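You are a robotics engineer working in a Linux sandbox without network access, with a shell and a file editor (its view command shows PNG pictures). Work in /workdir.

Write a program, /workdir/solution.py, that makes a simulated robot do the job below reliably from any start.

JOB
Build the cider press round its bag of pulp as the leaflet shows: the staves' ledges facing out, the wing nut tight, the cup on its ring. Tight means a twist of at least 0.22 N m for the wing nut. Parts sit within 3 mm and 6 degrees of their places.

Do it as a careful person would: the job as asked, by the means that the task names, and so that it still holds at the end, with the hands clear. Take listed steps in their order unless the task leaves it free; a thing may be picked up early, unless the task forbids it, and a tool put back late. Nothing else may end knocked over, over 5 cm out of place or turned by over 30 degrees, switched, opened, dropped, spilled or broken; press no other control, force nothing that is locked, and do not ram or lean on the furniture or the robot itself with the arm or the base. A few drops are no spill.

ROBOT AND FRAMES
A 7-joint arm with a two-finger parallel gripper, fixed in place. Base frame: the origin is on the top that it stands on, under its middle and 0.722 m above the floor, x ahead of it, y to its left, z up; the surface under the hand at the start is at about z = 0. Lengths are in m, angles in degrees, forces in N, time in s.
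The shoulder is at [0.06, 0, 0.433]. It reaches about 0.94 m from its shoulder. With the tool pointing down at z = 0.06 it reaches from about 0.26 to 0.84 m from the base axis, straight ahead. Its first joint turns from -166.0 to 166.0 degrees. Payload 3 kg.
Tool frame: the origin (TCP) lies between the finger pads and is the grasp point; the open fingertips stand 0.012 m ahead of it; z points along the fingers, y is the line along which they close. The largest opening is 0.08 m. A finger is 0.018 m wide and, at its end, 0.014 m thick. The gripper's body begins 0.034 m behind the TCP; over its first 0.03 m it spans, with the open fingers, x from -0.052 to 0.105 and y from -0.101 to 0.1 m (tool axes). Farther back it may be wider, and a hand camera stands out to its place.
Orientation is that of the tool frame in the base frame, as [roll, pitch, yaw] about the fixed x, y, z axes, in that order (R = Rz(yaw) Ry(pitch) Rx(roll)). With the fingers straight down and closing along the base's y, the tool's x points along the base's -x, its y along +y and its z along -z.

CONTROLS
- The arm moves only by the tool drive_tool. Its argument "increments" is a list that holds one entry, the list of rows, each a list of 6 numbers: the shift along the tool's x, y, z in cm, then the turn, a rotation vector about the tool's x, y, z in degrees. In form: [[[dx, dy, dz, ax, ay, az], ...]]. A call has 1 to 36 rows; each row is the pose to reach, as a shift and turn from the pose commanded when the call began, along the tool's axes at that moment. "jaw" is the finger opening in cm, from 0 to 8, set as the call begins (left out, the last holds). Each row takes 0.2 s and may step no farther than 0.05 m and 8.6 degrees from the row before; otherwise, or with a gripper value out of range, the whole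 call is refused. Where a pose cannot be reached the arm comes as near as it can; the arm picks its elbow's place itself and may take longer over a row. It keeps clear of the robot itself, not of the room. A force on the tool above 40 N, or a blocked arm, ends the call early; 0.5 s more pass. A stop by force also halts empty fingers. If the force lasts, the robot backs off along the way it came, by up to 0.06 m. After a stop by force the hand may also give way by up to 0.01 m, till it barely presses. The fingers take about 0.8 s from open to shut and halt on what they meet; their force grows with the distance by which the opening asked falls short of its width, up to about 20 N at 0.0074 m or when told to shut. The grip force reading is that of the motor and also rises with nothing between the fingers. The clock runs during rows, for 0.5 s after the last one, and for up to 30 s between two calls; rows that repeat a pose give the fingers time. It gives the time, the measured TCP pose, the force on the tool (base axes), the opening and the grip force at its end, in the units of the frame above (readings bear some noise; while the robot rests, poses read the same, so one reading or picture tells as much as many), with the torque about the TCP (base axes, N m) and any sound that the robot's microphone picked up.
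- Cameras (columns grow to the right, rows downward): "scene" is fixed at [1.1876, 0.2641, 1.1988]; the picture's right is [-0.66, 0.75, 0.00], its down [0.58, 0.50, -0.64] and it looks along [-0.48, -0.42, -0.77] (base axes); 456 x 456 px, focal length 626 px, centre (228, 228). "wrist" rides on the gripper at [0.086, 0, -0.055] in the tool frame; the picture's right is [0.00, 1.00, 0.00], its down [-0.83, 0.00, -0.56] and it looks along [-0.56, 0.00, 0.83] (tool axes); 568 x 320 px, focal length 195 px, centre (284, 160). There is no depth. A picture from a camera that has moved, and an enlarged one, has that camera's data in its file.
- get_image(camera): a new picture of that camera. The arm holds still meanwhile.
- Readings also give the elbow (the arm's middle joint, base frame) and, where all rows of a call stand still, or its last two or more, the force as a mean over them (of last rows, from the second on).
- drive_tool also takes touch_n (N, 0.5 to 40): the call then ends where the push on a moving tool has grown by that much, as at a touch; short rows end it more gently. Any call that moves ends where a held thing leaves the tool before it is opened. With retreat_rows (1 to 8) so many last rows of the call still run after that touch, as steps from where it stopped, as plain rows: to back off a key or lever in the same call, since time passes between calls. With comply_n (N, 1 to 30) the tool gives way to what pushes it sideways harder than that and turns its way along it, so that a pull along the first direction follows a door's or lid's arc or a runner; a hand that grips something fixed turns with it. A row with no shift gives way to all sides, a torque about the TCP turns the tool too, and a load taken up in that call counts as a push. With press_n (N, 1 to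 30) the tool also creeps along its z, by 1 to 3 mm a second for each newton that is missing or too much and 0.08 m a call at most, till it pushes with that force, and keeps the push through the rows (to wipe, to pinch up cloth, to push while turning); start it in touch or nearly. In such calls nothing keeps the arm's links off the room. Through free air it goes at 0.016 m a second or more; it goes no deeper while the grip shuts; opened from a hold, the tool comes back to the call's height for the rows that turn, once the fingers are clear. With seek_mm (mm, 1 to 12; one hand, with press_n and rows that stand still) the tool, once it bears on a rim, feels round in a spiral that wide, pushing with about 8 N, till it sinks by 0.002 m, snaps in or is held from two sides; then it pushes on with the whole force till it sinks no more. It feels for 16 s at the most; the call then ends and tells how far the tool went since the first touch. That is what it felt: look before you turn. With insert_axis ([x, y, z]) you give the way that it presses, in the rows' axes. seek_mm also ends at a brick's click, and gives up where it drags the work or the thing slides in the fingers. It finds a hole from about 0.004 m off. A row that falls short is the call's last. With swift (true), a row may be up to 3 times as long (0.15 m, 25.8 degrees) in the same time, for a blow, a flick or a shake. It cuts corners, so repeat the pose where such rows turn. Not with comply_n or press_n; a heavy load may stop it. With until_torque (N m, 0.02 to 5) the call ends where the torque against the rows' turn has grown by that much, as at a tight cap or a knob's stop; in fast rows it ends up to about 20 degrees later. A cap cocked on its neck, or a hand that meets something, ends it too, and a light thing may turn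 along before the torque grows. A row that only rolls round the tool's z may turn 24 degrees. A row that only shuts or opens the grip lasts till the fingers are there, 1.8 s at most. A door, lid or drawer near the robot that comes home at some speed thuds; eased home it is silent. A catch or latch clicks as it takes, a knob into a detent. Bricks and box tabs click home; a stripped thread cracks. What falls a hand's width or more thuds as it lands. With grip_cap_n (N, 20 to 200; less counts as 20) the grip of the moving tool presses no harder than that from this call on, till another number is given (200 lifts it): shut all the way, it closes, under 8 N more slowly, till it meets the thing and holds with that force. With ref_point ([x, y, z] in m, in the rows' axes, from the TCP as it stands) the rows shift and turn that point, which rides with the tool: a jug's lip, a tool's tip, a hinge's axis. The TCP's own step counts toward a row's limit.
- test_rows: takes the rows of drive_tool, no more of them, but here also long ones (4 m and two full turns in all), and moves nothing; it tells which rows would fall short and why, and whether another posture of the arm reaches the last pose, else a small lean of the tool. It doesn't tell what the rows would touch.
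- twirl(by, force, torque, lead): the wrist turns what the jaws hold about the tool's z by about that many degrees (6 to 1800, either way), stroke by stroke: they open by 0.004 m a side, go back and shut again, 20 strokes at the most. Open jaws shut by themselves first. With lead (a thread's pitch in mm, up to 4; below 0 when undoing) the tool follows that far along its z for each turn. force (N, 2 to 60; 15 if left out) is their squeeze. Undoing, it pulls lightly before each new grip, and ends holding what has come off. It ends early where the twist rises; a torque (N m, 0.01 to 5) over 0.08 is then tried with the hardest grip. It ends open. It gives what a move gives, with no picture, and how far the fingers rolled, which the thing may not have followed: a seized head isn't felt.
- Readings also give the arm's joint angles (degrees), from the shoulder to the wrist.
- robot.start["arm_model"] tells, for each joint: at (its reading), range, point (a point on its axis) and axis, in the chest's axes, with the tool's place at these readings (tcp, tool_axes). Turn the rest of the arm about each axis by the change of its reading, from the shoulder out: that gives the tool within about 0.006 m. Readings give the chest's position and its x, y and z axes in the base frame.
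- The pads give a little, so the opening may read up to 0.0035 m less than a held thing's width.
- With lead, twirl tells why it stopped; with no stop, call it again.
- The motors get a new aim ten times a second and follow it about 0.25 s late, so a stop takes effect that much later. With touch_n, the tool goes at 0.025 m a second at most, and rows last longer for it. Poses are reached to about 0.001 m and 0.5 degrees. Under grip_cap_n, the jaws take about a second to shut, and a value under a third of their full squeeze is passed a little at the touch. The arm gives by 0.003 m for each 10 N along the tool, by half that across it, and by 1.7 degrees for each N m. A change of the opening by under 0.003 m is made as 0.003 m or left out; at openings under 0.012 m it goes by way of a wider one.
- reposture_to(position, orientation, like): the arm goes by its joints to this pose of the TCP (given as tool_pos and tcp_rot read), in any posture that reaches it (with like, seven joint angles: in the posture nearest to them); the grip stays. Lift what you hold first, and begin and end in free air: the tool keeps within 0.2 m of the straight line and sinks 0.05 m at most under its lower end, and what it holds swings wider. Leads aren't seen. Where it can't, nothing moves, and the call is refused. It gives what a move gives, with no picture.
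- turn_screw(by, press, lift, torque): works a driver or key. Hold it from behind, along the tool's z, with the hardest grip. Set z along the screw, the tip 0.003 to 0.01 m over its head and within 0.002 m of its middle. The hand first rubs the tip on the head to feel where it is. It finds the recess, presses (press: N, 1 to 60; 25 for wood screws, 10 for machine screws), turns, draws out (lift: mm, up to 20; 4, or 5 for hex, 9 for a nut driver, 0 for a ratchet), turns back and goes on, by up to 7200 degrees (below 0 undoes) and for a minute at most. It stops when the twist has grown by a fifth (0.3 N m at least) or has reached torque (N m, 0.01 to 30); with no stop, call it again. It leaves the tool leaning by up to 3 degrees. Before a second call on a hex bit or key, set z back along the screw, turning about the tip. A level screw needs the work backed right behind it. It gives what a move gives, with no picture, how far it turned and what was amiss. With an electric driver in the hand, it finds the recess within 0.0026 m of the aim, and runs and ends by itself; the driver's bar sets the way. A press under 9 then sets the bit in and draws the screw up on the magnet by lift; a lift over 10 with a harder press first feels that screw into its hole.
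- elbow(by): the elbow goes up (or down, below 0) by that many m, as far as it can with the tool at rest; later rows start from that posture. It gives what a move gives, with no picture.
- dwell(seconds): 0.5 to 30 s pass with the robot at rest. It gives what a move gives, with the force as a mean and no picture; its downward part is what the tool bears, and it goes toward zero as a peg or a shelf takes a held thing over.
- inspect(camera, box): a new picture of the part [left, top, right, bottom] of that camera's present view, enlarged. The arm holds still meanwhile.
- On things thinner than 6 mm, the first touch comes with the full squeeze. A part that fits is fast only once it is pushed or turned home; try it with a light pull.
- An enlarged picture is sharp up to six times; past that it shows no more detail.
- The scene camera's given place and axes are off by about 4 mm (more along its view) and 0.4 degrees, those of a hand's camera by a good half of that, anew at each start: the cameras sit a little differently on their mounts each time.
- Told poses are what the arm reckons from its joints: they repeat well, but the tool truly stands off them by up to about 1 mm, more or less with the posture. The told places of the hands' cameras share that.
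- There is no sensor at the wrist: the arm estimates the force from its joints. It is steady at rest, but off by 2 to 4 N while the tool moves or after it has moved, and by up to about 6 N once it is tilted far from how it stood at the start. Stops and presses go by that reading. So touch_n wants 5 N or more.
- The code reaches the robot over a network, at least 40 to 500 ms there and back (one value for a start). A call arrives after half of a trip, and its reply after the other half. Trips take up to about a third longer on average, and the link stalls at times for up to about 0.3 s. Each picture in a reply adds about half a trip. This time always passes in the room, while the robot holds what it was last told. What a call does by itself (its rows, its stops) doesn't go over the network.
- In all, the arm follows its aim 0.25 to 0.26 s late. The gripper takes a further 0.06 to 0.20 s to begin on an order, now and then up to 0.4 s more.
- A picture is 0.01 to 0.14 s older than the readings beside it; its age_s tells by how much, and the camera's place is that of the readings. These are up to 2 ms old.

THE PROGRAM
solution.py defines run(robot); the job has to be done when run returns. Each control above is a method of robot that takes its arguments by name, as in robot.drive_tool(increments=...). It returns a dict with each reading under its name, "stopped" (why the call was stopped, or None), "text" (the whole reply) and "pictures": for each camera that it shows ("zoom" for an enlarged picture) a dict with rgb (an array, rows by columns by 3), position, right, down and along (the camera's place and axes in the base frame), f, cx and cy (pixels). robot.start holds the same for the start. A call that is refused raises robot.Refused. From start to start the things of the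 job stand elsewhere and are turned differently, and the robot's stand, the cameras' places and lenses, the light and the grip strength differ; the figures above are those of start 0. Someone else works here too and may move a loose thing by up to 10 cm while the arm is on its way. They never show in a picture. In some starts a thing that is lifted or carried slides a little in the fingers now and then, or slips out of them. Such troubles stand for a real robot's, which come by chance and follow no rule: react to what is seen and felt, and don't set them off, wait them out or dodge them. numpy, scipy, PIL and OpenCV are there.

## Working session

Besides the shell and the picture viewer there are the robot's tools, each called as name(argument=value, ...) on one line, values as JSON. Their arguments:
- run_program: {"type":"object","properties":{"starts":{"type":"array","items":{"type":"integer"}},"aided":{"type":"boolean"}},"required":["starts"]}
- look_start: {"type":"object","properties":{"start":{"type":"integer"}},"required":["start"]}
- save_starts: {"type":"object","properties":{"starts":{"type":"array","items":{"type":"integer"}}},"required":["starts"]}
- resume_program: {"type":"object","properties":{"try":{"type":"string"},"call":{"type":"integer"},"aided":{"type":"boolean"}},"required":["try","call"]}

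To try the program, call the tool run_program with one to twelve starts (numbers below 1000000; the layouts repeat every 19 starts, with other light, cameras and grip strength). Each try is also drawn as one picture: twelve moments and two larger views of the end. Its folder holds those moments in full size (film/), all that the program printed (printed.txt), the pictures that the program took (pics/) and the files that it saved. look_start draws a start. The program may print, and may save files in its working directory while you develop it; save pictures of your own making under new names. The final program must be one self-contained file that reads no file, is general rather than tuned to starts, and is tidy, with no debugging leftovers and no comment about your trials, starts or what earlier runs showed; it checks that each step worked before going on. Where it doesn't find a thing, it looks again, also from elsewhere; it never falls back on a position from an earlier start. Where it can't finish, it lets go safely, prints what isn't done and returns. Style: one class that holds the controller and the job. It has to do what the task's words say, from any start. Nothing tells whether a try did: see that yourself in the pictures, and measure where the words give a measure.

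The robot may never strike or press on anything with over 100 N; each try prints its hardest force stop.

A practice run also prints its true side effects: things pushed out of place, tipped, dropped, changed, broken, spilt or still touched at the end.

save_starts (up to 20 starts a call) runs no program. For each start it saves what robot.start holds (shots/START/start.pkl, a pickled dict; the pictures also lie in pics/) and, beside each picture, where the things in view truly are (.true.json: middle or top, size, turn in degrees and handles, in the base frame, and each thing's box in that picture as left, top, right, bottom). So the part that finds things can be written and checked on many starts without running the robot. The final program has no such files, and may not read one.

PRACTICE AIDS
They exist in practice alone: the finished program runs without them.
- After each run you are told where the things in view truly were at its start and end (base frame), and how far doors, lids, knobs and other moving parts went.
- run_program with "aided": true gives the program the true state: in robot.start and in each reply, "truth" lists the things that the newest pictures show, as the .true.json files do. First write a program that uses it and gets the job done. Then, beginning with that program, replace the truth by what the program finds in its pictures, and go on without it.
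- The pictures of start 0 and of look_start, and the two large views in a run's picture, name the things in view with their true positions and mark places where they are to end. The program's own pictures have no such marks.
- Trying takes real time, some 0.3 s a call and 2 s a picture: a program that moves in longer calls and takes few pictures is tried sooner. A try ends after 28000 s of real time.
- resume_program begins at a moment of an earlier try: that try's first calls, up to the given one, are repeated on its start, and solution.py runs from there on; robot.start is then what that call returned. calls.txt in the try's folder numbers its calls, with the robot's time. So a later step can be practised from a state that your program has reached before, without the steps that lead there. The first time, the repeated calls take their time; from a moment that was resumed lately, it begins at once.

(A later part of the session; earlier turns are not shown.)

```bash
cd /workdir && export OMP_NUM_THREADS=1 OPENBLAS_NUM_THREADS=1 && python3 - <<'E'
import sys; sys.path.insert(0,'/tmp')
from ed import *
cut('p6_control','''                aim = both[side] + (both[1 - side]''','''            aim = grow(trees[side], aim)''','''                near = trees[side][self.random.integers(len(trees[side]))][-1]
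                toward = (both[1 - side] - near) * self.random.random((16, 7)) + self.random.normal(0, 30, (16, 7))
                aims = np.clip(near + toward * self.random.uniform(0.2, 1), self.limits[0] + 6, self.limits[1] - [6, 6, 6, 16, 6, 6, 6])
                aim = aims[np.argmax(np.minimum(self.freedom(aims, clutter), 0.07))]
''')
cut('p7_plan','    def pushers(',None,'''    def cramp(self, name, at, clutter):
        """A rough measure of how much stands in the way of the plainest grips on a part at that pose."""
        tools = [(at @ grip.pose, grip.width) for grip in grips_for(name) if (at @ grip.pose)[2, 2] < -0.85]
        counts = [np.sum((np.float32(hand_shape(round(width / MM) + 8, 70).sides @ inverse(tool)) @ clutter.marks).max(0).min(0) < 0.006)
                  for tool, width in tools[::len(tools) // 14 + 1]]
        return np.sqrt(min(counts)) + 40 * max(0.28 - np.linalg.norm((at[:3, 3] - SHOULDER)[:2]), 0)

    def shoves(self, name, at, clutter):
        """Where a part goes when pushed square to its outline: the point touched, the way pushed and its poses."""
        shape, level = SHAPES[name], squared(at)
        corners, middle = carry(at, shape.corners), carry(at, shape.core.mean(0))
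        along = bearing(level[:3, np.abs(level[2, :3]).argmin()])
        spread = np.mean(np.sum((corners - middle)[:, :2] ** 2, 1))
        for way in map(heading, along + np.arange(0, 360, 30 if name in ROUND else 90)):
            side, depths = np.cross(way, Z), (corners - middle) @ way
            face = (corners - middle)[depths < depths.min() + 0.002] @ side
            ends = [face.min() + 0.012, face.max() - 0.012] if np.ptp(face) > 0.06 else []
            for offset in [np.clip(0, face.min(), face.max()), *ends]:
                rate = 0.01 / (1 + offset ** 2 / spread)
                step = pose(middle + rate * way) @ turn(Z, np.degrees(rate * offset / spread)) @ pose(-middle)
                path = [at]
                while len(path) < 13 and self.lifts_clear(name, [step @ path[-1]], at, clutter):
                    if ground(self.mat, carry(step @ path[-1], shape.corners)).max() > ground(self.mat, corners).max():
                        break
                    path.append(step @ path[-1])
                if len(path) > 2:
                    touched = (middle + depths.min() * way + offset * side) * (X + Y) + corners[:, 2].min() * Z
                    yield touched, way, path

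    def pushes(self, name, at, clutter):
        """The pushes with shut fingers that the hand has room for, each in the hand's best attitude."""
        height, fingers_ = np.ptp(carry(at, SHAPES[name].corners)[:, 2]), finger_shape(0).skin
        for touched, way, path in self.shoves(name, at, clutter):
            done = 2
            for attitude in PUSHING:
                tips = carry(attitude, PUSHER)
                foot = tips[:, 2].min() - 0.004
                tips = tips[tips[:, 2] < foot + height] * (X + Y)
                front = tips[tips @ way > np.max(tips @ way) - MM].mean(0)
                tools, rooms = [], []
                for motion in (p @ inverse(at) for p in path):
                    facing = motion[:3, :3] @ way
                    place = carry(motion, touched) - front - facing * np.max((tips - front) @ facing) - foot * Z
                    tools.append(pose(place - 0.004 * way * (not tools)) @ attitude)
                    rooms.append(self.hand_room(tools[-1], 0, clutter, 70))
                    if rooms[-1] < 0.004 * self.caution:
                        del tools[-1]
                        break
                if len(tools) <= done or clearance(hand_shape(0, 70), inverse(at) @ tools[0], lone_part(name)) < 0.002:
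                    continue
                joints = self.reach(clutter, tools[0] @ shift(z=-0.08), tools[0], tools[-1])
                if joints is not None and self.strain(joints).max() < 4 / self.caution:
                    for count in range(done + 1, len(tools) + 1):
                        yield Record(goal=None, tools=tools[:count], end=path[count - 1], joints=joints)
                    done = len(tools)
                if done == len(path):
                    break

    def plan_push(self, thing, clutter):
        """The first of the pushes that bring a cramped part to where it can be gripped."""
        name, untried = thing.name, [(0, thing.pose, None)]
        for _ in range(8):
            if not untried:
                break
            _, at, first = untried.pop(0)
            options = []
            for push in self.pushes(name, at, clutter):
                end, corners = push.end, carry(push.end, SHAPES[name].corners)
                end = push.end = shift(z=ground(self.mat, corners).max() - corners[:, 2].min()) @ end
                cost = self.cramp(name, end, clutter) + 0.15 * len(push.tools) + 2 * on_brink(make_thing(name, end), self.mat)
                options.append((cost, end, first or push))
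            for cost, end, push in sorted(options, key=lambda option: option[0])[:12]:
                picks = (self.served(name, site(end), grip, clutter) for grip in grips_for(name)[::3])
                if any(pick and pick.cost < 4.5 for pick in picks):
                    push.thing = thing
                    return push
            untried = sorted([option for option in untried + options if np.any(np.greater(gap(option[1], at), (0.025, 15)))],
                             key=lambda option: option[0])
        return None
''')
sub('p7_plan',"height, fingers_ = np.ptp(carry(at, SHAPES[name].corners)[:, 2]), finger_shape(0).skin","height = np.ptp(carry(at, SHAPES[name].corners)[:, 2])")
sub('p4b_grips','''ROUND = ("disc", "cup")
''','''ROUND = ("disc", "cup")
PUSHER = make_shape([], fingers(0), grain=3).skin
PUSHING = [turn(heading(toward), lean) @ turn(Z, yaw) @ turn(X, 180) for lean in (0, 15, 30, 45)
           for toward in range(0, 360, 45 if lean else 360) for yaw in range(0, 360, 20)]
''')
sub('t_plan',"m.stroke.round(3),'tilt %.0f cost %.1f'%(tilt(m.tool),m.cost)","len(m.tools),'tilt %.0f'%(tilt(m.tools[0]))")
E
cat > /tmp/pu.py <<'E'
import sys; sys.path.insert(0,'/workdir/dev')
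from t_cases import *
for a in (CASES[:-1]+[(16,13,(.18,0)),(10,13,(.2,0))])[int(sys.argv[1])::2]:
    c,th=case(*a); out=[]
    for k in range(4):
        t=time.time(); cl=c.clutter(th)
        picks=[p.cost for g in grips_for(th.name) for p in [c.served(th.name,site(th.pose),g,cl)] if p]
        if picks: out.append('PICK %.1f'%min(picks)); break
        m=c.plan_push(th,cl)
        if not m: out.append('FAIL %.0fs'%(time.time()-t)); break
        out.append('%s tilt %.0f %.0fs %s'%((twist_between(th.pose,m.end)[[0,1,5]]*[1e3,1e3,57.3]).round(),tilt(m.tools[0]),time.time()-t,m.joints[1].round())); th.pose=m.end
    print(a,th.name,*out,sep=' | ',flush=True)
E
(timeout 550 python3 /tmp/pu.py 0 > /tmp/r1.txt & timeout 550 python3 /tmp/pu.py 1 > /tmp/r2.txt; wait); cat /tmp/r1.txt /tmp/r2.txt
```

```text
(9, 12, (0.38, -0.23)) | block | FAIL 6s
(10, 12, (0.43, 0.27)) | block | FAIL 1s
(12, 12, (0.17, 0.18)) | block | FAIL 1s
(13, 12, (0.16, 0.28)) | block | FAIL 2s
(1, 12, (0.33, 0.1)) | block | [40.  5.  0.] tilt 0 1s [   8.   40.    6.  148. -156.    9.  108.] | PICK 2.1
(4, 12, (0.37, -0.2)) | block | [-37. -33.   0.] tilt 15 1s [ -0.  44. -13. 145.  27. -13.  24.] | PICK 1.4
(5, 12, (0.13, -0.42)) | block | [-120.    6.    0.] tilt 0 1s [-71.  42.  -0. 138.  11.   0.  18.] | PICK 1.9
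(10, 13, (0.2, 0)) | disc | [ 56. 106.   0.] tilt 45 3s [-71.  49.  29. 154. -70.  55.  36.] | PICK 2.3
(9, 11, (0.21, -0.01)) | block | FAIL 1s
(11, 12, (0.64, 0.04)) | block | FAIL 2s
(15, 12, (0.44, 0.2)) | block | FAIL 6s
(13, 10, (0.22, 0.17)) | half plate | FAIL 2s
(3, 12, (0.38, -0.15)) | block | [-15.  14.   0.] tilt 0 1s [ -17.   50.  -16.  117. -140.  -19. -186.] | PICK 1.4
(4, 11, (0.47, -0.1)) | block | [-24.  19.   0.] tilt 15 1s [ 10.  45. -23. 139. -16.  -3.  30.] | PICK 1.2
(16, 13, (0.18, 0)) | disc | FAIL 2s
```

```bash
cd /workdir && export OMP_NUM_THREADS=1 OPENBLAS_NUM_THREADS=1 && cat > /tmp/pu2.py <<'E'
import sys; sys.path.insert(0,'/workdir/dev')
from t_cases import *
for a in ([CASES[k] for k in (0,1,2,3,4,5,6,7)]+[(16,13,(.18,0))])[int(sys.argv[1])::2]:
    c,th=case(*a); clutter=c.clutter(th); name,at=th.name,th.pose; print(a,name,at[:3,3],'yaw %.0f'%bearing(at[:3,0]))
    height = np.ptp(carry(at, SHAPES[name].corners)[:, 2])
    for touched,way,path in c.shoves(name,at,clutter):
        res=[]
        for attitude in PUSHING:
            tips = carry(attitude, PUSHER); foot = tips[:, 2].min() - 0.004
            tips = tips[tips[:, 2] < foot + height] * (X + Y)
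            front = tips[tips @ way > np.max(tips @ way) - MM].mean(0); tools=[]; r0=None
            for motion in (p @ inverse(at) for p in path):
                facing = motion[:3, :3] @ way
                place = carry(motion, touched) - front - facing * np.max((tips - front) @ facing) - foot * Z
                T=pose(place - 0.004 * way * (not tools)) @ attitude; r=c.hand_room(T,0,clutter,70)
                if r0 is None: r0=r
                if r<.002: break
                tools.append(T)
            own=clearance(hand_shape(0, 70), inverse(at) @ T if not tools else inverse(at)@tools[0], lone_part(name))
            J=c.reach(clutter, tools[0] @ shift(z=-0.08), tools[0], tools[-1]) if tools else None
            res.append((len(tools),r0,own,J is not None and c.strain(J).max(),tilt(attitude)))
        b=max(res); ok=[r for r in res if r[3] and r[2]>.002]; b2=max(ok) if ok else None
        print('   way %.0f turn %.0f path %d | best n %d r %.1f own %.1f'%(bearing(way),np.degrees(twist_between(path[0],path[-1])[5]),len(path),b[0],b[1]*1e3,b[2]*1e3),'| ik',b2 and 'n %d r %.1f strain %.1f tilt %.0f'%(b2[0],b2[1]*1e3,b2[3],b2[4]))
E
(timeout 550 python3 /tmp/pu2.py 0 > /tmp/r1.txt & timeout 550 python3 /tmp/pu2.py 1 > /tmp/r2.txt; wait); cat /tmp/r1.txt /tmp/r2.txt
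```

```text
(9, 12, (0.38, -0.23)) block [ 0.38 -0.23  0.01] yaw 44
   way 44 turn 0 path 13 | best n 13 r 6.5 own 3.8 | ik n 13 r 6.5 strain 0.1 tilt 15
   way 134 turn 0 path 3 | best n 0 r -1.0 own 3.3 | ik None
   way 134 turn -18 path 4 | best n 0 r -1.6 own -3.7 | ik None
   way 134 turn 12 path 3 | best n 0 r -1.5 own 3.8 | ik None
   way -136 turn 0 path 13 | best n 0 r 1.3 own -6.2 | ik None
(10, 12, (0.43, 0.27)) block [0.43 0.27 0.01] yaw -102
   way -102 turn 0 path 13 | best n 0 r -1.3 own 3.3 | ik None
   way -12 turn 12 path 3 | best n 0 r -1.2 own 3.4 | ik None
   way 78 turn 0 path 13 | best n 7 r 11.4 own 3.1 | ik n 7 r 11.4 strain 0.4 tilt 15
   way 168 turn 12 path 3 | best n 0 r -2.1 own 3.3 | ik None
(12, 12, (0.17, 0.18)) block [0.17 0.18 0.01] yaw -128
   way -38 turn 31 path 6 | best n 0 r -0.3 own 0.9 | ik None
   way 142 turn 0 path 13 | best n 1 r 5.4 own 3.5 | ik n 1 r 5.4 strain 0.7 tilt 30
   way 142 turn -73 path 13 | best n 0 r 1.0 own 3.6 | ik None
   way 142 turn 73 path 13 | best n 0 r 0.4 own 3.6 | ik None
   way -128 turn 0 path 11 | best n 0 r -0.3 own -4.0 | ik None
(13, 12, (0.16, 0.28)) block [0.16 0.28 0.01] yaw 92
   way -178 turn 0 path 13 | best n 0 r -0.1 own 3.3 | ik None
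   way -178 turn -73 path 13 | best n 0 r -0.1 own 3.1 | ik None
   way -178 turn 73 path 13 | best n 0 r -0.1 own -1.2 | ik None
   way -88 turn 0 path 13 | best n 6 r 14.8 own 3.2 | ik n 6 r 14.8 strain 0.1 tilt 45
   way 2 turn 0 path 3 | best n 3 r 6.7 own 2.9 | ik n 3 r 6.7 strain 0.1 tilt 45
   way 2 turn -12 path 3 | best n 3 r 18.3 own 3.9 | ik n 3 r 18.3 strain 0.1 tilt 30
   way 2 turn 12 path 3 | best n 1 r 4.9 own 3.2 | ik n 1 r 4.9 strain 0.1 tilt 45
   way 92 turn 0 path 13 | best n 0 r -0.1 own 2.8 | ik None
(16, 13, (0.18, 0)) disc [ 0.18 -0.02  0.01] yaw 90
   way 90 turn 0 path 13 | best n 13 r 8.7 own 4.0 | ik n 13 r 7.0 strain 5.8 tilt 30
   way 120 turn 0 path 13 | best n 5 r 10.6 own 3.1 | ik n 1 r 2.4 strain 1.3 tilt 15
   way 150 turn 0 path 6 | best n 6 r 9.0 own 2.5 | ik n 2 r 10.0 strain 0.5 tilt 45
   way 180 turn 0 path 5 | best n 5 r 9.8 own 2.9 | ik n 2 r 10.0 strain 0.4 tilt 45
   way -150 turn 0 path 7 | best n 7 r 5.4 own 2.2 | ik n 2 r 10.0 strain 0.4 tilt 45
   way -120 turn 0 path 13 | best n 11 r 11.4 own 2.5 | ik n 1 r 3.2 strain 4.0 tilt 30
   way -90 turn 0 path 13 | best n 10 r 11.8 own 4.0 | ik None
   way -60 turn 0 path 8 | best n 8 r 8.9 own 3.1 | ik None
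   way -30 turn 0 path 9 | best n 5 r 8.2 own 2.4 | ik None
   way -0 turn 0 path 13 | best n 4 r 4.9 own -0.3 | ik None
   way 30 turn 0 path 13 | best n 5 r 7.4 own 2.1 | ik None
   way 60 turn 0 path 13 | best n 13 r 8.3 own 3.1 | ik None
(9, 11, (0.21, -0.01)) block [ 0.21 -0.01  0.01] yaw 106
   way 106 turn 0 path 13 | best n 0 r -0.0 own 3.6 | ik None
   way -164 turn 0 path 9 | best n 1 r 5.5 own 3.1 | ik n 1 r 4.9 strain 0.7 tilt 15
   way -164 turn -61 path 11 | best n 1 r 3.1 own 3.3 | ik None
   way -164 turn 73 path 13 | best n 3 r 6.3 own 3.5 | ik n 2 r 9.2 strain 1.0 tilt 30
   way 16 turn 0 path 3 | best n 1 r 6.0 own 2.6 | ik None
   way 16 turn -37 path 7 | best n 1 r 10.5 own 2.7 | ik None
   way 16 turn 73 path 13 | best n 1 r 4.6 own 2.8 | ik None
(11, 12, (0.64, 0.04)) block [0.64 0.04 0.01] yaw 56
   way 146 turn -18 path 4 | best n 4 r 8.1 own 3.2 | ik n 4 r 8.1 strain 0.0 tilt 15
   way -34 turn 0 path 13 | best n 0 r 0.3 own 2.5 | ik None
   way -34 turn -55 path 10 | best n 0 r 1.1 own 2.4 | ik None
   way -34 turn 73 path 13 | best n 0 r -0.9 own 2.9 | ik None
   way 56 turn 0 path 13 | best n 0 r -0.2 own -12.0 | ik None
(15, 12, (0.44, 0.2)) block [0.44 0.2  0.01] yaw 96
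   way 96 turn 0 path 13 | best n 13 r 6.2 own 3.3 | ik n 13 r 6.2 strain 0.8 tilt 30
   way -174 turn 0 path 3 | best n 0 r -1.0 own 2.4 | ik None
   way -174 turn -31 path 6 | best n 0 r -1.2 own 2.6 | ik None
   way -84 turn 0 path 9 | best n 9 r 7.0 own 3.5 | ik n 9 r 7.0 strain 0.1 tilt 15
(13, 10, (0.22, 0.17)) half plate [0.22 0.17 0.01] yaw -90
   way 0 turn -70 path 13 | best n 0 r -0.9 own 4.4 | ik None
   way 90 turn 0 path 4 | best n 4 r 12.5 own 3.6 | ik n 4 r 5.0 strain 0.9 tilt 30
   way -180 turn 70 path 13 | best n 6 r 10.5 own 8.0 | ik n 6 r 10.5 strain 0.2 tilt 45
   way -90 turn 0 path 12 | best n 0 r -1.0 own 8.5 | ik None
   way -90 turn -90 path 13 | best n 0 r 1.2 own 2.6 | ik None
   way -90 turn 90 path 13 | best n 0 r -1.3 own -1.6 | ik None
```

```bash
cd /workdir && export OMP_NUM_THREADS=1 OPENBLAS_NUM_THREADS=1 && python3 -c "
import json;d=json.load(open('shots/14/pics/000_scene.true.json'));print(json.dumps(d)[:900])" ; cat > dev/x_drag.py <<'E'


def run(robot):
    job = CiderPress(robot); s=int(os.getcwd().split('start')[-1])
    F=[make_thing(*x) for x in pickle.load(open('/workdir/data/found%d.pk'%(s%19),'rb'))]
    job.things+=F; job.mat=F[-1]; job.stand=F[0]
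    job.move(shift(z=0.05)@job.aim)
    def tilt_for(at,top,tilt,opening,yaw):
        A=turn(Z,bearing(at[:3,0])+yaw)@turn(Y,tilt)@turn(X,180); tips=carry(A,hand_shape(opening).corners); low=tips[tips[:,2]<tips[:,2].min()+1e-4].mean(0)
        return pose(top-low)@A
    for name in ('block','disc'):
      for tilt,opening,mv,tw in ((0,20,(0.03,0),0),(0,20,(0,0.03),0),(0,20,(0,0),40),(25,20,(0.03,0),0),(25,20,(-0.03,0),0),(25,0,(0,-0.03),0)):
        best=None
        for th in [t for t in job.things if t.name==name]:
            cl=job.clutter(th); top=middle_of(th); top[2]=corners_of(th)[:,2].max()
            for yaw in (90,270):
              for tl in (tilt,-tilt):
                T=tilt_for(th.pose,top,tl,opening,yaw); d=np.sign(tl or 1)*mv[0]*unit(T[:3,0]*(X+Y))+mv[1]*T[:3,1]
                E=pose(top+d)@turn(Z,tw)@pose(-top)@T
                r=min(job.hand_room(T,opening*MM,cl,70),job.hand_room(E,opening*MM,cl,70),clearance(th.shape,E@inverse(T)@th.pose,cl))
                J=job.reach(cl,T@shift(z=-.08),T,E) if r>.004 else None
                if J is not None and (not best or job.strain(J).max()<best[0]): best=(job.strain(J).max(),th,T,E,J)
        if not best: print('skip',name,tilt,mv); continue
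        _,th,T,E,J=best; job.jaws(opening*MM); job.travel(J[0]); p0=th.pose; job.confirm(th); D=pose(th.pose[:3,3]-p0[:3,3]); T,E=D@T,D@E; p0=th.pose
        job.move(shift(z=.01)@T); job.feel(shift(z=-.004)@T,force=6); E=shift(z=job.aim[2,3]-E[2,3])@E
        job.move(E,stride=.004,swing=3,press_n=8); log('drag',job.stopped,job.force,job.tool[:3,3]-E[:3,3])
        job.move(shift(z=.01)@job.aim,shift(z=.01)@job.aim@shift(z=-.07))
        th.pose=E@inverse(T)@p0*1; th.pose[2,3]=p0[2,3]; want=th.pose
        v=job.snap(corners_of(th),.05); fits=[refit(make_thing(name,twisted(p0,twist_between(p0,want)*u)),[v],job.others(th),leeway(4,.5,.3,6),job.random) for u in np.linspace(0,1,5)]
        f=max(fits,key=lambda t:t.support); th.pose=f.pose; log_view('drag',v,[f],job.others(th))
        log('RESULT',name,tilt,opening,mv,tw,'wanted',twist_between(p0,want)[[0,1,5]]*[1e3,1e3,57.3],'got',twist_between(p0,f.pose)[[0,1,5]]*[1e3,1e3,57.3],f.support)
E
python3 dev/build.py x_drag
```

```text
{"time_s": 0.0, "things": [{"name": "press stand", "centre": [0.517, 0.089, 0.12], "size": [0.245, 0.176, 0.222], "yaw": -134.0, "tilt": 0, "foot_top_z": [0.009, 0.231], "box": [180, 176, 300, 289]}, {"name": "stave", "centre": [0.619, 0.295, 0.062], "size": [0.032, 0.013, 0.105], "yaw": 150.0, "tilt": 0, "foot_top_z": [0.009, 0.114], "box": [188, 279, 205, 318]}, {"name": "stave", "centre": [0.502, 0.256, 0.062], "size": [0.032, 0.013, 0.105], "yaw": -168.0, "tilt": 0, "foot_top_z": [0.009, 0.114], "box": [243, 264, 260, 301]}, {"name": "stave", "centre": [0.435, 0.331, 0.016], "size": [0.032, 0.013, 0.105], "yaw": -85.0, "tilt": 90, "foot_top_z": [0.0, 0.032], "box": [263, 304, 304, 345]}, {"name": "stave", "centre": [0.731, 0.102, 0.062], "size": [0.032, 0.013, 0.105], "yaw": -117.0, "tilt":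 0, "foot_top_z": [0.009, 0.114], "box": [142, 211, 158, 251]}, {"name": "stave", "centre": [0.
1668 lines
```

run_program(starts=[6,14], aided=true)

```text
start 6: the program ran to its end; ended at 107 s after 57 calls; force stops 0; side effects: none; picture: runs/014_start6/film.png
truly, at the start (base frame, m): press stand middle [0.3, 0.395, 0.12], turned -91.0 degrees; stave middle [0.302, 0.827, 0.062], turned -75.0 degrees; stave middle [0.147, 0.577, 0.062], turned -9.0 degrees; stave middle [0.143, 0.413, 0.062], turned -104.0 degrees; stave middle [0.181, 0.556, 0.062], turned 90.0 degrees; stave middle [0.075, 0.525, 0.016], turned -55.0 degrees; stave middle [0.303, 0.713, 0.062], turned -108.0 degrees; stave middle [0.4, 0.555, 0.062], turned -39.0 degrees; stave middle [0.175, 0.499, 0.062], turned 7.0 degrees; hoop middle [0.45, 0.708, 0.017], turned -117.0 degrees; half plate middle [0.14, 0.255, 0.023], turned -107.0 degrees; half plate middle [0.207, 0.122, 0.023], turned -91.0 degrees; packing block middle [0.392, 0.153, 0.019], turned -91.0 degrees; packing block middle [0.328, 0.134, 0.019], turned 129.0 degrees; iron disc middle [0.186, 0.033, 0.015], turned -91.0 degrees; enamel cup middle [0.145, 0.33, 0.027], turned -177.0 degrees
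truly, at the end (base frame, m): press stand middle [0.3, 0.395, 0.12], turned -91.0 degrees; stave middle [0.302, 0.827, 0.062], turned -75.0 degrees; stave middle [0.147, 0.577, 0.062], turned -9.0 degrees; stave middle [0.143, 0.413, 0.062], turned -104.0 degrees; stave middle [0.181, 0.556, 0.062], turned 90.0 degrees; stave middle [0.075, 0.525, 0.016], turned -55.0 degrees; stave middle [0.303, 0.713, 0.062], turned -108.0 degrees; stave middle [0.4, 0.555, 0.062], turned -39.0 degrees; stave middle [0.175, 0.499, 0.062], turned 7.0 degrees; hoop middle [0.45, 0.708, 0.017], turned -117.0 degrees; half plate middle [0.14, 0.255, 0.023], turned -107.0 degrees; half plate middle [0.207, 0.122, 0.023], turned -91.0 degrees; packing block middle [0.379, 0.145, 0.019], turned -64.0 degrees; packing block middle [0.327, 0.134, 0.019], turned 129.0 degrees; iron disc middle [0.186, 0.033, 0.015], turned -91.0 degrees; enamel cup middle [0.145, 0.33, 0.027], turned -177.0 degrees
.   27.   29.  147.  127.  -16. -132.] None
confirm block [324.7 137.    9. ][ -0.7   0.1 129. ] moved [0.0036, 0.63] support 0.81 48.03
   [view 1]
  feel stopped in row 15: TOUCH short [0.75 0.15 4.13] force [-0.6  0.8  1.8]
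drag None [0.2 0.3 9.5] [0.0004 0.0004 0.    ]
   [view 2]
RESULT block 0 20 [0.03, 0] 0 wanted [-23.28 -18.92   0.  ] got [-22.66 -18.36  -0.13] 0.85
   swing off 5.41 [  5.  22.  29. 157.  64.  -6. -62.] [  6.  23.  28. 156.  70.  -5. -67.] None
confirm block [391.8 156.9   9.3][-0.6  0.1 89.1] moved [0.0044, 0.37] support 0.84 51.04
   [view 3]
  feel stopped in row 13: TOUCH short [ 0.31 -0.73  3.55] force [ 0.  -1.6  2.2]
drag None [-1.2 -3.   6.4] [ 0.0002  0.0001 -0.0001]
   [view 4]
RESULT block 0 20 [0, 0.03] 0 wanted [ 0.41 30.   -0.  ] got [ 0.39 29.9  -0.01] 0.86
confirm block [392.5 186.6   9.6][-1.2  0.1 89. ] moved [0.0004, 0.31] support 0.87 51.01
   [view 5]
  feel stopped in row 14: TOUCH short [ 0.57 -0.27  3.46] force [-2.6 -0.6  1.2]
drag None [1.  0.1 7. ] [ 0.0008  0.0004 -0.0003]
   [view 6]
RESULT block 0 20 [0, 0] 40 wanted [-0.03  0.11 40.  ] got [ 0.59 -0.17 27.18] 0.88
confirm block [301.6 121.   10.5][ -0.7   0.4 129.5] moved [0.0028, 0.65] support 0.46 51.28
   [view 7]
  feel stopped in row 15: TOUCH short [-0.15 -0.73  2.12] force [-1.1 -0.4  2.1]
drag None [-2.  -0.5 12.2] [-0.0004 -0.0009 -0.0002]
   [view 8]
RESULT block 25 20 [0.03, 0] 0 wanted [23.36 18.83  0.  ] got [28.12 10.01  1.52] 0.84
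   swing off 3.28 [  30.    4.   -0.  141.   -4.   60. -186.] [  34.    4.   -3.  141.   -4.   60. -186.] None
   swing off 5.12 [ 36.  10.  -7. 132.   2.  63.   1.] [ 41.  10. -12. 132.   3.  64.   0.] None
confirm block [394.7 187.6   9.9][ -1.4  -0.1 116. ] moved [0.002, 0.14] support 0.79 49.57
   [view 9]
  feel stopped in row 15: TOUCH short [0.58 0.12 2.58] force [-0.9  0.   1.6]
drag None [0.3 2.6 2.8] [-0.0001  0.0007 -0.0002]
   [view 10]
RESULT block 25 20 [-0.03, 0] 0 wanted [-26.93 -13.22   0.  ] got [-28.3  -12.86   0.21] 0.86
confirm block [366.6 174.8   9.3][ -0.6   0.  116.2] moved [0.0002, 0.11] support 0.77 49.58
   [view 11]
  feel stopped in row 14: TOUCH short [ 0.8  -0.23  3.53] force [0.  1.3 2.1]
drag None [-2.   3.1  8.9] [-0.0012 -0.0006  0.    ]
   [view 12]
RESULT block 25 0 [0, -0.03] 0 wanted [ 13.27 -26.91  -0.  ] got [ 11.11 -26.07   0.1 ] 0.89
skip disc 0 (0.03, 0)
skip disc 0 (0, 0.03)
skip disc 0 (0, 0)
skip disc 25 (0.03, 0)
skip disc 25 (-0.03, 0)
skip disc 25 (0, -0.03)

start 14: the program ran to its end; ended at 146 s after 87 calls; force stops 0; side effects: none; picture: runs/014_start14/film.png
truly, at the start (base frame, m): press stand middle [0.517, 0.089, 0.12], turned -134.0 degrees; stave middle [0.619, 0.295, 0.062], turned 150.0 degrees; stave middle [0.502, 0.256, 0.062], turned -168.0 degrees; stave middle [0.435, 0.331, 0.016], turned -85.0 degrees; stave middle [0.731, 0.102, 0.062], turned -117.0 degrees; stave middle [0.618, 0.222, 0.062], turned 116.0 degrees; stave middle [0.791, 0.428, 0.062], turned 69.0 degrees; stave middle [0.662, 0.025, 0.062], turned -51.0 degrees; stave middle [0.378, 0.271, 0.007], turned 36.0 degrees; hoop middle [0.828, 0.286, 0.017], turned 54.0 degrees; half plate middle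 [0.322, 0.117, 0.023], turned -111.0 degrees; half plate middle [0.333, -0.022, 0.023], turned -58.0 degrees; packing block middle [0.373, -0.061, 0.019], turned -134.0 degrees; packing block middle [0.411, -0.098, 0.019], turned -134.0 degrees; iron disc middle [0.342, -0.173, 0.015], turned -15.0 degrees; enamel cup middle [0.479, -0.109, 0.027], turned -111.0 degrees
truly, at the end (base frame, m): press stand middle [0.517, 0.089, 0.12], turned -134.0 degrees; stave middle [0.619, 0.295, 0.062], turned 150.0 degrees; stave middle [0.502, 0.256, 0.062], turned -168.0 degrees; stave middle [0.435, 0.331, 0.016], turned -85.0 degrees; stave middle [0.731, 0.102, 0.062], turned -117.0 degrees; stave middle [0.618, 0.222, 0.062], turned 116.0 degrees; stave middle [0.791, 0.428, 0.062], turned 69.0 degrees; stave middle [0.662, 0.025, 0.062], turned -51.0 degrees; stave middle [0.378, 0.271, 0.007], turned 36.0 degrees; hoop middle [0.828, 0.286, 0.017], turned 54.0 degrees; half plate middle [0.322, 0.117, 0.023], turned -111.0 degrees; half plate middle [0.333, -0.022, 0.023], turned -58.0 degrees; packing block middle [0.372, -0.059, 0.019], turned -135.0 degrees; packing block middle [0.413, -0.102, 0.019], turned -131.0 degrees; iron disc middle [0.321, -0.19, 0.015], turned 21.0 degrees; enamel cup middle [0.479, -0.11, 0.027], turned -111.0 degrees
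0.7 -0.4 -0.7]
drag None [-2.6  4.7 12.2] [-0.0014  0.0017 -0.0002]
   [view 6]
RESULT block 25 20 [0.03, 0] 0 wanted [ 21.48 -20.94  -0.  ] got [ 19.39 -19.03  -0.6 ] 0.87
confirm block [392.6 -80.2   9.9][ 0.1 -0.4 45.6] moved [0.0003, 0.3] support 0.83 49.6
   [view 7]
  feel stopped in row 14: TOUCH short [-0.87 -0.39  3.27] force [ 0.3 -0.3  0.9]
drag None [ 0.9 -0.1  3.2] [-0.0007  0.001  -0.0002]
   [view 8]
RESULT block 25 20 [-0.03, 0] 0 wanted [-21.4   21.03   0.  ] got [-20.65  21.02   0.2 ] 0.81
confirm block [432.6 -81.   10. ][-2.2  0.9 49.3] moved [0.0015, 0.55] support 0.75 49.53
   [view 9]
  feel stopped in row 14: TOUCH short [-0.39  0.02  2.7 ] force [ 0.4 -0.3  1. ]
drag None [0.8 2.1 7.3] [ 0.0004  0.0013 -0.0001]
   [view 10]
RESULT block 25 0 [0, -0.03] 0 wanted [-19.54 -22.76  -0.  ] got [-19.13 -21.2    0.12] 0.77
confirm disc [ 345.  -172.5   11.9][-0.2  0.1 48.5] moved [0.0046, 1.42] support 0.64 41.57
   [view 11]
  feel stopped in row 14: TOUCH short [ 0.2  -0.81  1.38] force [0.2 0.6 2.8]
drag None [-0.4  0.7 11.5] [ 0.0007  0.0001 -0.0002]
   [view 12]
RESULT disc 0 20 [0.03, 0] 0 wanted [ 21.98 -20.42  -0.  ] got [ 21.91 -18.83   3.11] 0.76
skip disc 0 (0, 0.03)
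confirm disc [ 362.6 -190.1   11.8][-0.3  0.4 50.6] moved [0.0045, 1.02] support 0.67 42.62
   [view 13]
  feel stopped in row 15: TOUCH short [ 0.15 -0.87  1.14] force [0.9 1.9 3.7]
drag None [ 3.  -0.7  8.1] [ 0.      0.0005 -0.0001]
   [view 14]
RESULT disc 0 20 [0, 0] 40 wanted [ 0.04 -0.   40.  ] got [ 0.14  0.65 -2.44] 0.76
confirm disc [ 364.6 -189.    12.5][-0.4  0.  49.5] moved [0.0021, 1.36] support 0.71 31.19
   [view 15]
  feel None short [-0.2 -1.1  0.6] force [ 1.3 -0.2  3.2]
drag None [ 2.5 -0.5 15.4] [ 0.002  -0.0014  0.0005]
   [view 16]
RESULT disc 25 20 [0.03, 0] 0 wanted [-22.36  20.     0.  ] got [-18.25  17.25  -2.02] 0.58
confirm disc [ 344.3 -172.8   12.2][-0.1  0.  46.5] moved [0.0023, 1.02] support 0.64 31.19
   [view 17]
  feel None short [-0.45 -0.63  1.14] force [-1.7  0.7  4.2]
drag None [1.9 0.5 3.3] [-0.     -0.0007  0.001 ]
   [view 18]
RESULT disc 25 20 [-0.03, 0] 0 wanted [-22.12  20.27  -0.  ] got [-4.63  4.49  1.54] 0.71
confirm disc [ 339.6 -168.3   12.2][-0.5 -0.  46.8] moved [0.0001, 1.29] support 0.61 31.2
   [view 19]
  feel None short [-0.89 -0.41  1.01] force [0.5 0.2 4.1]
drag None [2.3 3.5 9.7] [0.001  0.0004 0.0009]
   [view 20]
RESULT disc 25 0 [0, -0.03] 0 wanted [-20.06 -22.31  -0.  ] got [-18.83 -21.51   7.68] 0.66
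```

```bash
cd /workdir && export OMP_NUM_THREADS=1 OPENBLAS_NUM_THREADS=1 && python3 - <<'E'
import sys; sys.path.insert(0,'/tmp')
from ed import *
cut('p4b_grips','PUSHER =','\n\ndef pinches','')
open('/workdir/dev/p4b_grips.py','a').write('''

def presses(name, at):
    """Poses and openings with both fingertips on a part's top, to drag it. Spread fingers can also turn it."""
    corners = SHAPES[name].corners
    heights = carry(squared(at), corners)[:, 2]
    top = carry(at, corners[heights > heights.max() - MM])
    along = np.linalg.svd(top - top.mean(0))[2][0]
    length = np.ptp(top @ along)
    holds = [(yaw, 0, np.clip(length - 0.036, 0.012, 0.05)) for yaw in (0, 180) if name not in ROUND]
    holds += [(yaw, share * length, 0) for share in (0, -0.25, 0.25) for yaw in range(0, 360, 30)]
    for tilt, (yaw, offset, opening) in product((0, 15, -15, 30, -30, 45, -45), holds):
        place = top.mean(0) + offset * (heading(bearing(along) + yaw + 90) if name in ROUND else along)
        tip = shift(np.sign(tilt) * 0.009, 0, 0.012)
        yield pose(place) @ turn(Z, bearing(along) + yaw + 90) @ turn(Y, tilt) @ turn(X, 180) @ inverse(tip), opening
''')
cut('p7_plan','    def cramp(',None,'''    def cramp(self, name, at, clutter):
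        """A rough measure of how much stands in the way of the plainest grips on a part at that pose."""
        grips = [grip for grip in grips_for(name) if at[2, :3] @ grip.pose[:3, 2] < -0.85]
        counts = [np.sum(gaps_to(hand_shape(round(grip.width / MM) + 8, 70), at @ grip.pose, clutter.marks) < 0.008)
                  for grip in grips[::len(grips) // 14 + 1]]
        return np.sqrt(min(counts)) + 40 * max(0.28 - np.linalg.norm((at[:3, 3] - SHOULDER)[:2]), 0)

    def slides(self, name, at, clutter):
        """The free ways for a part over the ground, as lists of motions, each with whether it turns."""
        middle, corners = carry(at, SHAPES[name].centre), SHAPES[name].corners
        level = ground(self.mat, middle)
        for toward, speed, twist in product(range(0, 360, 30), (0.015, 0.005), (0,) if name in ROUND else (0, -12, 12)):
            motions = []
            for k in range(9 if twist or speed > 0.01 else 0):
                motion = pose(middle + k * speed * heading(toward)) @ turn(Z, k * twist) @ pose(-middle)
                if (ground(self.mat, carry(motion, middle), -0.01) < level * (k > 0)
                        or ground(self.mat, carry(motion @ at, corners)).max() > ground(self.mat, carry(at, corners)).max()
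                        or not self.lifts_clear(name, [motion @ at], at, clutter)):
                    break
                motions.append(motion)
            yield motions, bool(twist)

    def drags(self, name, at, clutter):
        """The drags that the arm can make, each with the best hold for it."""
        holds = []
        for tool, opening in presses(name, at):
            room = self.hand_room(tool, opening, clutter, 70)
            joints = self.reach(clutter, tool @ shift(z=-0.08), tool) if room > 0.004 * self.caution else None
            if joints is not None:
                holds.append((0.01 / room + self.strain(joints).max() + 3 * (1 + tool[2, 2]) - (opening > 0), tool, opening))
        holds.sort(key=lambda hold: hold[0])
        for motions, turns in self.slides(name, at, clutter):
            done = 1
            for _, tool, opening in [hold for hold in holds if hold[2] or not turns][:25]:
                tools = list(takewhile(lambda t: self.hand_room(t, opening, clutter, 70) > 0.004 * self.caution,
                                       (motion @ tool for motion in motions)))
                joints = None
                while len(tools) > done and joints is None:
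                    joints = self.reach(clutter, tool @ shift(z=-0.08), tool, tools[len(tools) // 2], tools[-1])
                    tools = tools[:-2] if joints is None else tools
                for k in range(done, len(tools)):
                    yield Record(goal=None, tools=tools[:k + 1], opening=opening, end=motions[k] @ at, joints=joints)
                done = max(done, len(tools))
                if done >= len(motions):
                    break

    def plan_drag(self, thing, clutter):
        """The first of the drags that bring a cramped part to where it can be gripped."""
        name, untried = thing.name, [(0, thing.pose, None)]
        for _ in range(5):
            if not untried:
                break
            _, at, first = untried.pop(0)
            options = [(self.cramp(name, drag.end, clutter) + 0.2 * len(drag.tools)
                        + on_brink(make_thing(name, drag.end), self.mat), drag.end, first or drag)
                       for drag in self.drags(name, at, clutter)]
            for _, end, drag in sorted(options, key=lambda option: option[0])[:25]:
                picks = (self.served(name, site(end), grip, clutter) for grip in grips_for(name)[::3])
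                if any(pick and pick.cost < 4 / self.caution for pick in picks):
                    drag.thing = thing
                    return drag
            untried = sorted([option for option in untried + options if np.greater(gap(option[1], at), (0.025, 20)).any()],
                             key=lambda option: option[0])
        return None
''')
sub('p7_plan','plan_push','plan_drag')
sub('p7_plan','first pushed clear','first dragged clear')
sub('p1_geom','from itertools import product','from itertools import product, takewhile')
cut('p1_geom','def clearance(',None,'''def gaps_to(shape, at, columns):
    """How far points (columns of x, y, z, 1) lie outside the shape at that pose."""
    return (np.float32(shape.sides @ inverse(at)) @ columns).max(0).min(0)


def clearance(shape, at, clutter, most=0.02):
    """Free space between the shape at that pose and the clutter; below 0 where they cut into each other."""
    gaps = gaps_to(shape, at, clutter.marks)
    least = min(most, gaps.min())
    if least < -MM:
        return least
    near = np.flatnonzero((gaps < least + PATCH).take(clutter.patch))
    return gaps_to(shape, at, clutter.points[:, near]).min(initial=least)
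''')
E
sed -i 's/plan_push/plan_drag/' /tmp/pu.py; cp /tmp/pu.py dev/t_drag.py
(timeout 550 python3 /tmp/pu.py 0 > /tmp/r1.txt & timeout 550 python3 /tmp/pu.py 1 > /tmp/r2.txt; wait); cat /tmp/r1.txt /tmp/r2.txt
```

```text
(9, 12, (0.38, -0.23)) | block | [-26.  15. -24.] tilt 0 1s [-38.  37.  -4. 146. -31.  -4.  36.] | PICK 1.8
(10, 12, (0.43, 0.27)) | block | [  0. -30.   0.] tilt 15 2s [ 28.  38.   6. 135.  21.  19.  24.] | [-23. -39.   0.] tilt 0 2s [ 31.  38.   0. 144.   1.  -1.  42.] | [-15. -26. -24.] tilt 15 1s [  6.  38.  17. 142.  -9.  14.  42.] | PICK 1.5
(12, 12, (0.17, 0.18)) | block | FAIL 0s
(13, 12, (0.16, 0.28)) | block | [  0. 105.   0.] tilt 45 0s [ 98.  40. -12. 138. -25.  44. -12.] | PICK 0.9
(1, 12, (0.33, 0.1)) | block | [ 15.  -0. -12.] tilt 0 2s [   0.   38.    5.  145. -128.    4.   36.] | PICK 2.8
(4, 12, (0.37, -0.2)) | block | [-39. -23.   0.] tilt 15 1s [  -4.   43.  -19.  132.  140.    8. -108.] | PICK 1.7
(5, 12, (0.13, -0.42)) | block | [ 15.  26. -24.] tilt 0 2s [-88.  39.   1. 140. -31.   1.  36.] | PICK 1.7
(10, 13, (0.2, 0)) | disc | [105.   0.   0.] tilt 45 1s [-35.  43.  25. 155. -65.  50.  30.] | PICK 2.1
(9, 11, (0.21, -0.01)) | block | FAIL 0s
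(11, 12, (0.64, 0.04)) | block | [ 15.  -0. -12.] tilt 15 1s [ -25.   56.   27.  103.  -24.   41. -132.] | PICK 1.5
(15, 12, (0.44, 0.2)) | block | [-39. -23. -36.] tilt 0 1s [ 20.  38.   1. 141. -34.   1.  48.] | PICK 1.5
(13, 10, (0.22, 0.17)) | half plate | [60.  0.  0.] tilt 45 1s [-59.  61.  29. 161. -56.   8.  84.] | PICK 1.9
(3, 12, (0.38, -0.15)) | block | [ 7. 13. 12.] tilt 15 2s [-17.  34.  -5. 144.  28.  17.  -6.] | PICK 1.3
(4, 11, (0.47, -0.1)) | block | [ -0.  30. -24.] tilt 0 2s [-19.  38.   0. 142. -23.   0.  42.] | PICK 1.7
(16, 13, (0.18, 0)) | disc | FAIL 0s
```

```bash
cd /workdir && export OMP_NUM_THREADS=1 OPENBLAS_NUM_THREADS=1 && cat > /tmp/pu3.py <<'E'
import sys; sys.path.insert(0,'/workdir/dev')
from t_cases import *
def terms(c,J,cl):
    frames=link_poses(J); balls=arm_balls(frames)
    hand = np.einsum("nij,kj->nki", frames[:, 7, :3, :3], HAND_BALLS[:, :3]) + frames[:, None, 7, :3, 3]
    outer = np.concatenate([balls[:, 7:], hand], 1); sizes = np.r_[BALL_SIZE[7:], HAND_BALLS[:, 3]]
    column = np.clip(outer[..., 2:], 0.1, SHOULDER[2]) * Z + SHOULDER * (X + Y)
    girth = np.interp(outer[..., 2], (0.12, 0.2, 0.27, 0.34), (0.09, 0.07, 0.07, 0.115))
    tc=(np.linalg.norm(outer - column, axis=2) - girth - sizes).min(1)
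    ta=(np.linalg.norm(hand[:, :, None] - balls[:, None, :9], axis=3) - BALL_SIZE[:9] - HAND_BALLS[:, 3:]).min((1,2))
    return (np.c_[c.room(balls,BALL_SIZE,cl),tc,ta+.02]*1e3).round()
for a in [CASES[1],CASES[4],(16,13,(.18,0))]:
    c,th=case(*a); cl=c.clutter(th); print(a); R=[]
    for tool,op in presses(th.name,th.pose):
        r=c.hand_room(tool,op,cl,70)
        if r<.001: continue
        J=c.postures(tool@shift(z=-.08),tool); J1=c.postures(tool)
        air=c.air((tool@shift(z=-.08))[None],cl)[0]
        if len(J): t=terms(c,J[:,1],cl); k=t.min(1).argmax(); R.append((t[k].min(),'room %.1f air %.0f tilt %.0f op %.0f lean-to %.0f'%(r*1e3,air*1e3,tilt(tool),op*1e3,bearing(-tool[:3,2])),t[k],J[k,1].round(),round(c.strain(J[k]).max(),1)))
        else: R.append((-99,'room %.1f tilt %.0f lean-to %.0f noik %d'%(r*1e3,tilt(tool),bearing(-tool[:3,2]),len(J1))))
    print(len(R))
    for r in sorted(R,key=lambda r:-r[0])[:7]: print('  ',*r)
    print('  slides',[(len(m)) for m,t in c.slides(th.name,th.pose,cl) if m])
E
python3 /tmp/pu3.py
```

```text
(9, 11, (0.21, -0.01))
12
   -6.0 room 3.8 air 13 tilt 15 op 0 lean-to 16 [ -4.  -6. 110.] [   3.   41.   -8.  154. -145.   -0.  -54.] 1.4
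   -10.0 room 2.1 air 18 tilt 0 op 50 lean-to 106 [ 37. -10. 111.] [ -33.   37.   11.  161. -159.   19.  -60.] 5.8
   -10.0 room 2.1 air 18 tilt 0 op 0 lean-to 106 [ 37. -10. 111.] [ -33.   37.   11.  161. -159.   19.  -60.] 5.8
   -11.0 room 2.3 air 11 tilt 0 op 0 lean-to 76 [ 37. -11. 114.] [ -33.   37.   11.  161. -159.   19.  -30.] 5.8
   -15.0 room 2.1 air -2 tilt 30 op 0 lean-to -14 [ -2. -15. 115.] [-23.  36.   5. 168. -39.   8.  36.] 5.7
   -22.0 room 6.1 air 21 tilt 15 op 0 lean-to 16 [-19. -22.  86.] [   8.   42.   -2.  150.  158.   -3. -168.] 1.3
   -37.0 room 6.1 air 29 tilt 15 op 50 lean-to 16 [-21. -37.  98.] [  14.   42.    1.  152.  149.   -1. -150.] 1.2
  slides [2, 2, 2, 8, 4, 3, 7, 3, 9, 9, 2, 2, 2, 6, 6, 1, 1, 1, 2, 2, 1, 1, 1, 2, 2, 1, 1, 1, 2, 2, 1, 1, 1, 2, 2, 2, 2, 2, 5, 5, 9, 9, 9, 9, 9, 2, 5, 2, 8, 4, 1, 2, 1, 7, 3, 1, 2, 1, 7, 3]
(12, 12, (0.17, 0.18))
1
   13.0 room 1.9 air -5 tilt 15 op 0 lean-to 22 [ 13.  64. 120.] [ 37.  35.  22. 164.  42.  -6.  -6.] 4.8
  slides [1, 1, 2, 2, 5, 1, 1, 2, 2, 5, 2, 1, 4, 2, 6, 9, 9, 9, 9, 9, 3, 3, 3, 7, 7, 2, 2, 2, 4, 4, 2, 2, 2, 4, 4, 2, 2, 2, 4, 4, 3, 3, 3, 7, 7, 9, 9, 9, 9, 9, 2, 1, 9, 2, 8, 1, 1, 2, 2, 6]
(16, 13, (0.18, 0))
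13
   10.0 room 12.1 air 50 tilt 30 op 0 lean-to 0 [74. 10. 98.] [ -10.   36.   -6.  168.  -39.    6. -156.] 5.7
   8.0 room 5.7 air 51 tilt 45 op 0 lean-to 30 [ 74.   8. 116.] [-45.  48.  31. 156. -72.  56.  36.] 0.6
   7.0 room 4.8 air 29 tilt 45 op 0 lean-to -30 [ 40.   7. 100.] [ 47.  55. -38. 154.  72.  62. -42.] 0.4
   7.0 room 3.4 air 39 tilt 45 op 0 lean-to 0 [ 61.   7. 111.] [-66.  52.  35. 155. -66.  55.  42.] 0.4
   -7.0 room 10.9 air 39 tilt 45 op 0 lean-to 0 [ 66.  -7. 103.] [-86.  65.  43. 155. -80.  73.  48.] 0.5
   -13.0 room 1.7 air 38 tilt 15 op 0 lean-to 0 [ 51. -13. 113.] [  5.  43.   2. 153. 150.   1.  36.] 1.4
   -21.0 room 18.3 air 42 tilt 45 op 0 lean-to 0 [ 67. -21. 104.] [-84.  62.  41. 157. -80.  69.  48.] 0.8
  slides [9, 9, 9, 9, 6, 4, 3, 4, 7, 7, 6, 6]
```

```bash
cd /workdir && export OMP_NUM_THREADS=1 OPENBLAS_NUM_THREADS=1 && python3 - <<'E'
import sys; sys.path.insert(0,'/tmp')
from ed import *
cut('p2_arm','ARM_BALLS = ','BALL_LINK','''ARM_BALLS = [(0, 0, 70, 0, 60), (0, 0, -70, 0, 60), (2, 0, 0, -190, 60), (2, 0, 0, -110, 60), (2, 82, 60, 0, 62),
             (3, 0, 0, 60, 62), (3, -82, 80, 0, 62), (4, 0, 0, -220, 60), (4, 0, 50, -160, 55),
             (4, 0, 80, -100, 42), (4, 0, 82, -45, 45), (4, 0, 78, 0, 54), (5, 0, 0, -5, 54), (5, 45, 10, 0, 50),
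             *[(6, 0, 0, z, 48) for z in (-42, -10, 22, 54, 86)]]
''')
cut('p6_control','''        outer = np.concatenate([balls[:, 7:], hand], 1)''','''    def air(''','''        outer, sizes = np.concatenate([balls[:, 10:], hand], 1), np.r_[BALL_SIZE[10:], HAND_BALLS[:, 3]]
        column = np.clip(outer[..., 2:], 0.1, SHOULDER[2]) * Z + SHOULDER * (X + Y)
        girth = np.interp(outer[..., 2], (0.12, 0.2), (0.078, 0.06))
        to_column = (np.linalg.norm(outer - column, axis=2) - girth - sizes).min(1)
        to_arm = np.linalg.norm(outer[:, :, None] - balls[:, None, :4], axis=3) - BALL_SIZE[:4] - sizes[:, None]
        to_wrist = np.linalg.norm(hand[:, :, None] - balls[:, None, 7:11], axis=3) - BALL_SIZE[7:11] - HAND_BALLS[:, 3:]
        return np.minimum.reduce([self.room(balls, BALL_SIZE, clutter), to_column, to_arm.min((1, 2)), to_wrist.min((1, 2)) + 0.02])

''')
sub('t_drag',"        m=c.plan_drag(th,cl)\n","        for c.caution in (1,.6,.3):\n            m=c.plan_drag(th,cl)\n            if m: break\n        if c.caution<1: out.append('!%.1f'%c.caution)\n        c.caution=1\n")
sub('p7_plan','if self.air(tools[0][None], clutter)[0] > -0.004:','if self.air(tools[0][None], clutter)[0] > 0.01 * self.caution - 0.014:')
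sub('p4b_grips','product((0, 15, -15, 30, -30, 45, -45), holds)','product(range(-40, 41, 10), holds)')
sub('p4b_grips','for share in (0, -0.25, 0.25) for yaw in range(0, 360, 30)]','for share in (0, -0.3, 0.3) for yaw in range(0, 360, 15)]')
E
(timeout 550 python3 dev/t_drag.py 0 > /tmp/r1.txt & timeout 550 python3 dev/t_drag.py 1 > /tmp/r2.txt; wait); cat /tmp/r1.txt /tmp/r2.txt
```

```text
(9, 12, (0.38, -0.23)) | block | [-26.  15. -24.] tilt 0 1s [-38.  37.  -4. 146. -31.  -4.  36.] | PICK 1.8
(10, 12, (0.43, 0.27)) | block | [  0. -30.   0.] tilt 10 3s [ 31.  38.   5. 134.   8.  16.  24.] | [-15. -26. -24.] tilt 10 2s [ 18.  38.  11. 138.  -2.  12.  42.] | [ -8. -13.   0.] tilt 20 1s [ 72.  47. -38. 144. -45. -10. -54.] | PICK 1.9
(12, 12, (0.17, 0.18)) | block | !0.3 | FAIL 1s
(13, 12, (0.16, 0.28)) | block | [  0. 105.   0.] tilt 40 0s [  90.   36.   -7.  142.  -48.   38. -186.] | PICK 0.9
(1, 12, (0.33, 0.1)) | block | [ 15.  -0. -12.] tilt 0 2s [   0.   38.    5.  145. -128.    4.   36.] | PICK 2.8
(4, 12, (0.37, -0.2)) | block | [-39. -23.   0.] tilt 10 1s [ -17.   42.   -7.  130.  128.    0. -102.] | PICK 1.7
(5, 12, (0.13, -0.42)) | block | [ 15.  26. -24.] tilt 10 2s [-61.  46. -28. 136. -65. -20.  78.] | PICK 1.7
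(10, 13, (0.2, 0)) | disc | [104. -60.   0.] tilt 20 1s [  -2.   46.  -14.  146. -146.  -10.  -48.] | PICK 2.0
(9, 11, (0.21, -0.01)) | block | !0.3 | FAIL 1s
(11, 12, (0.64, 0.04)) | block | [ 15.  -0. -12.] tilt 20 1s [ -23.   57.   25.   99.  -16.   46. -138.] | PICK 1.5
(15, 12, (0.44, 0.2)) | block | [-39. -23. -36.] tilt 10 1s [ 43.  42. -20. 143. -38. -16.  60.] | PICK 1.5
(13, 10, (0.22, 0.17)) | half plate | [60.  0.  0.] tilt 40 1s [-50.  57.  25. 161. -65.   2.  96.] | PICK 1.9
(3, 12, (0.38, -0.15)) | block | [ 7. 13. 12.] tilt 10 3s [-15.  34.  -4. 146.  37.  10. -12.] | PICK 1.3
(4, 11, (0.47, -0.1)) | block | [ -0.  30. -24.] tilt 0 2s [-19.  38.   0. 142. -23.   0.  42.] | PICK 1.7
(16, 13, (0.18, 0)) | disc | [120.   0.   0.] tilt 40 1s [ 80.  54. -33. 159.  70.  41. -60.] | PICK 2.0
```

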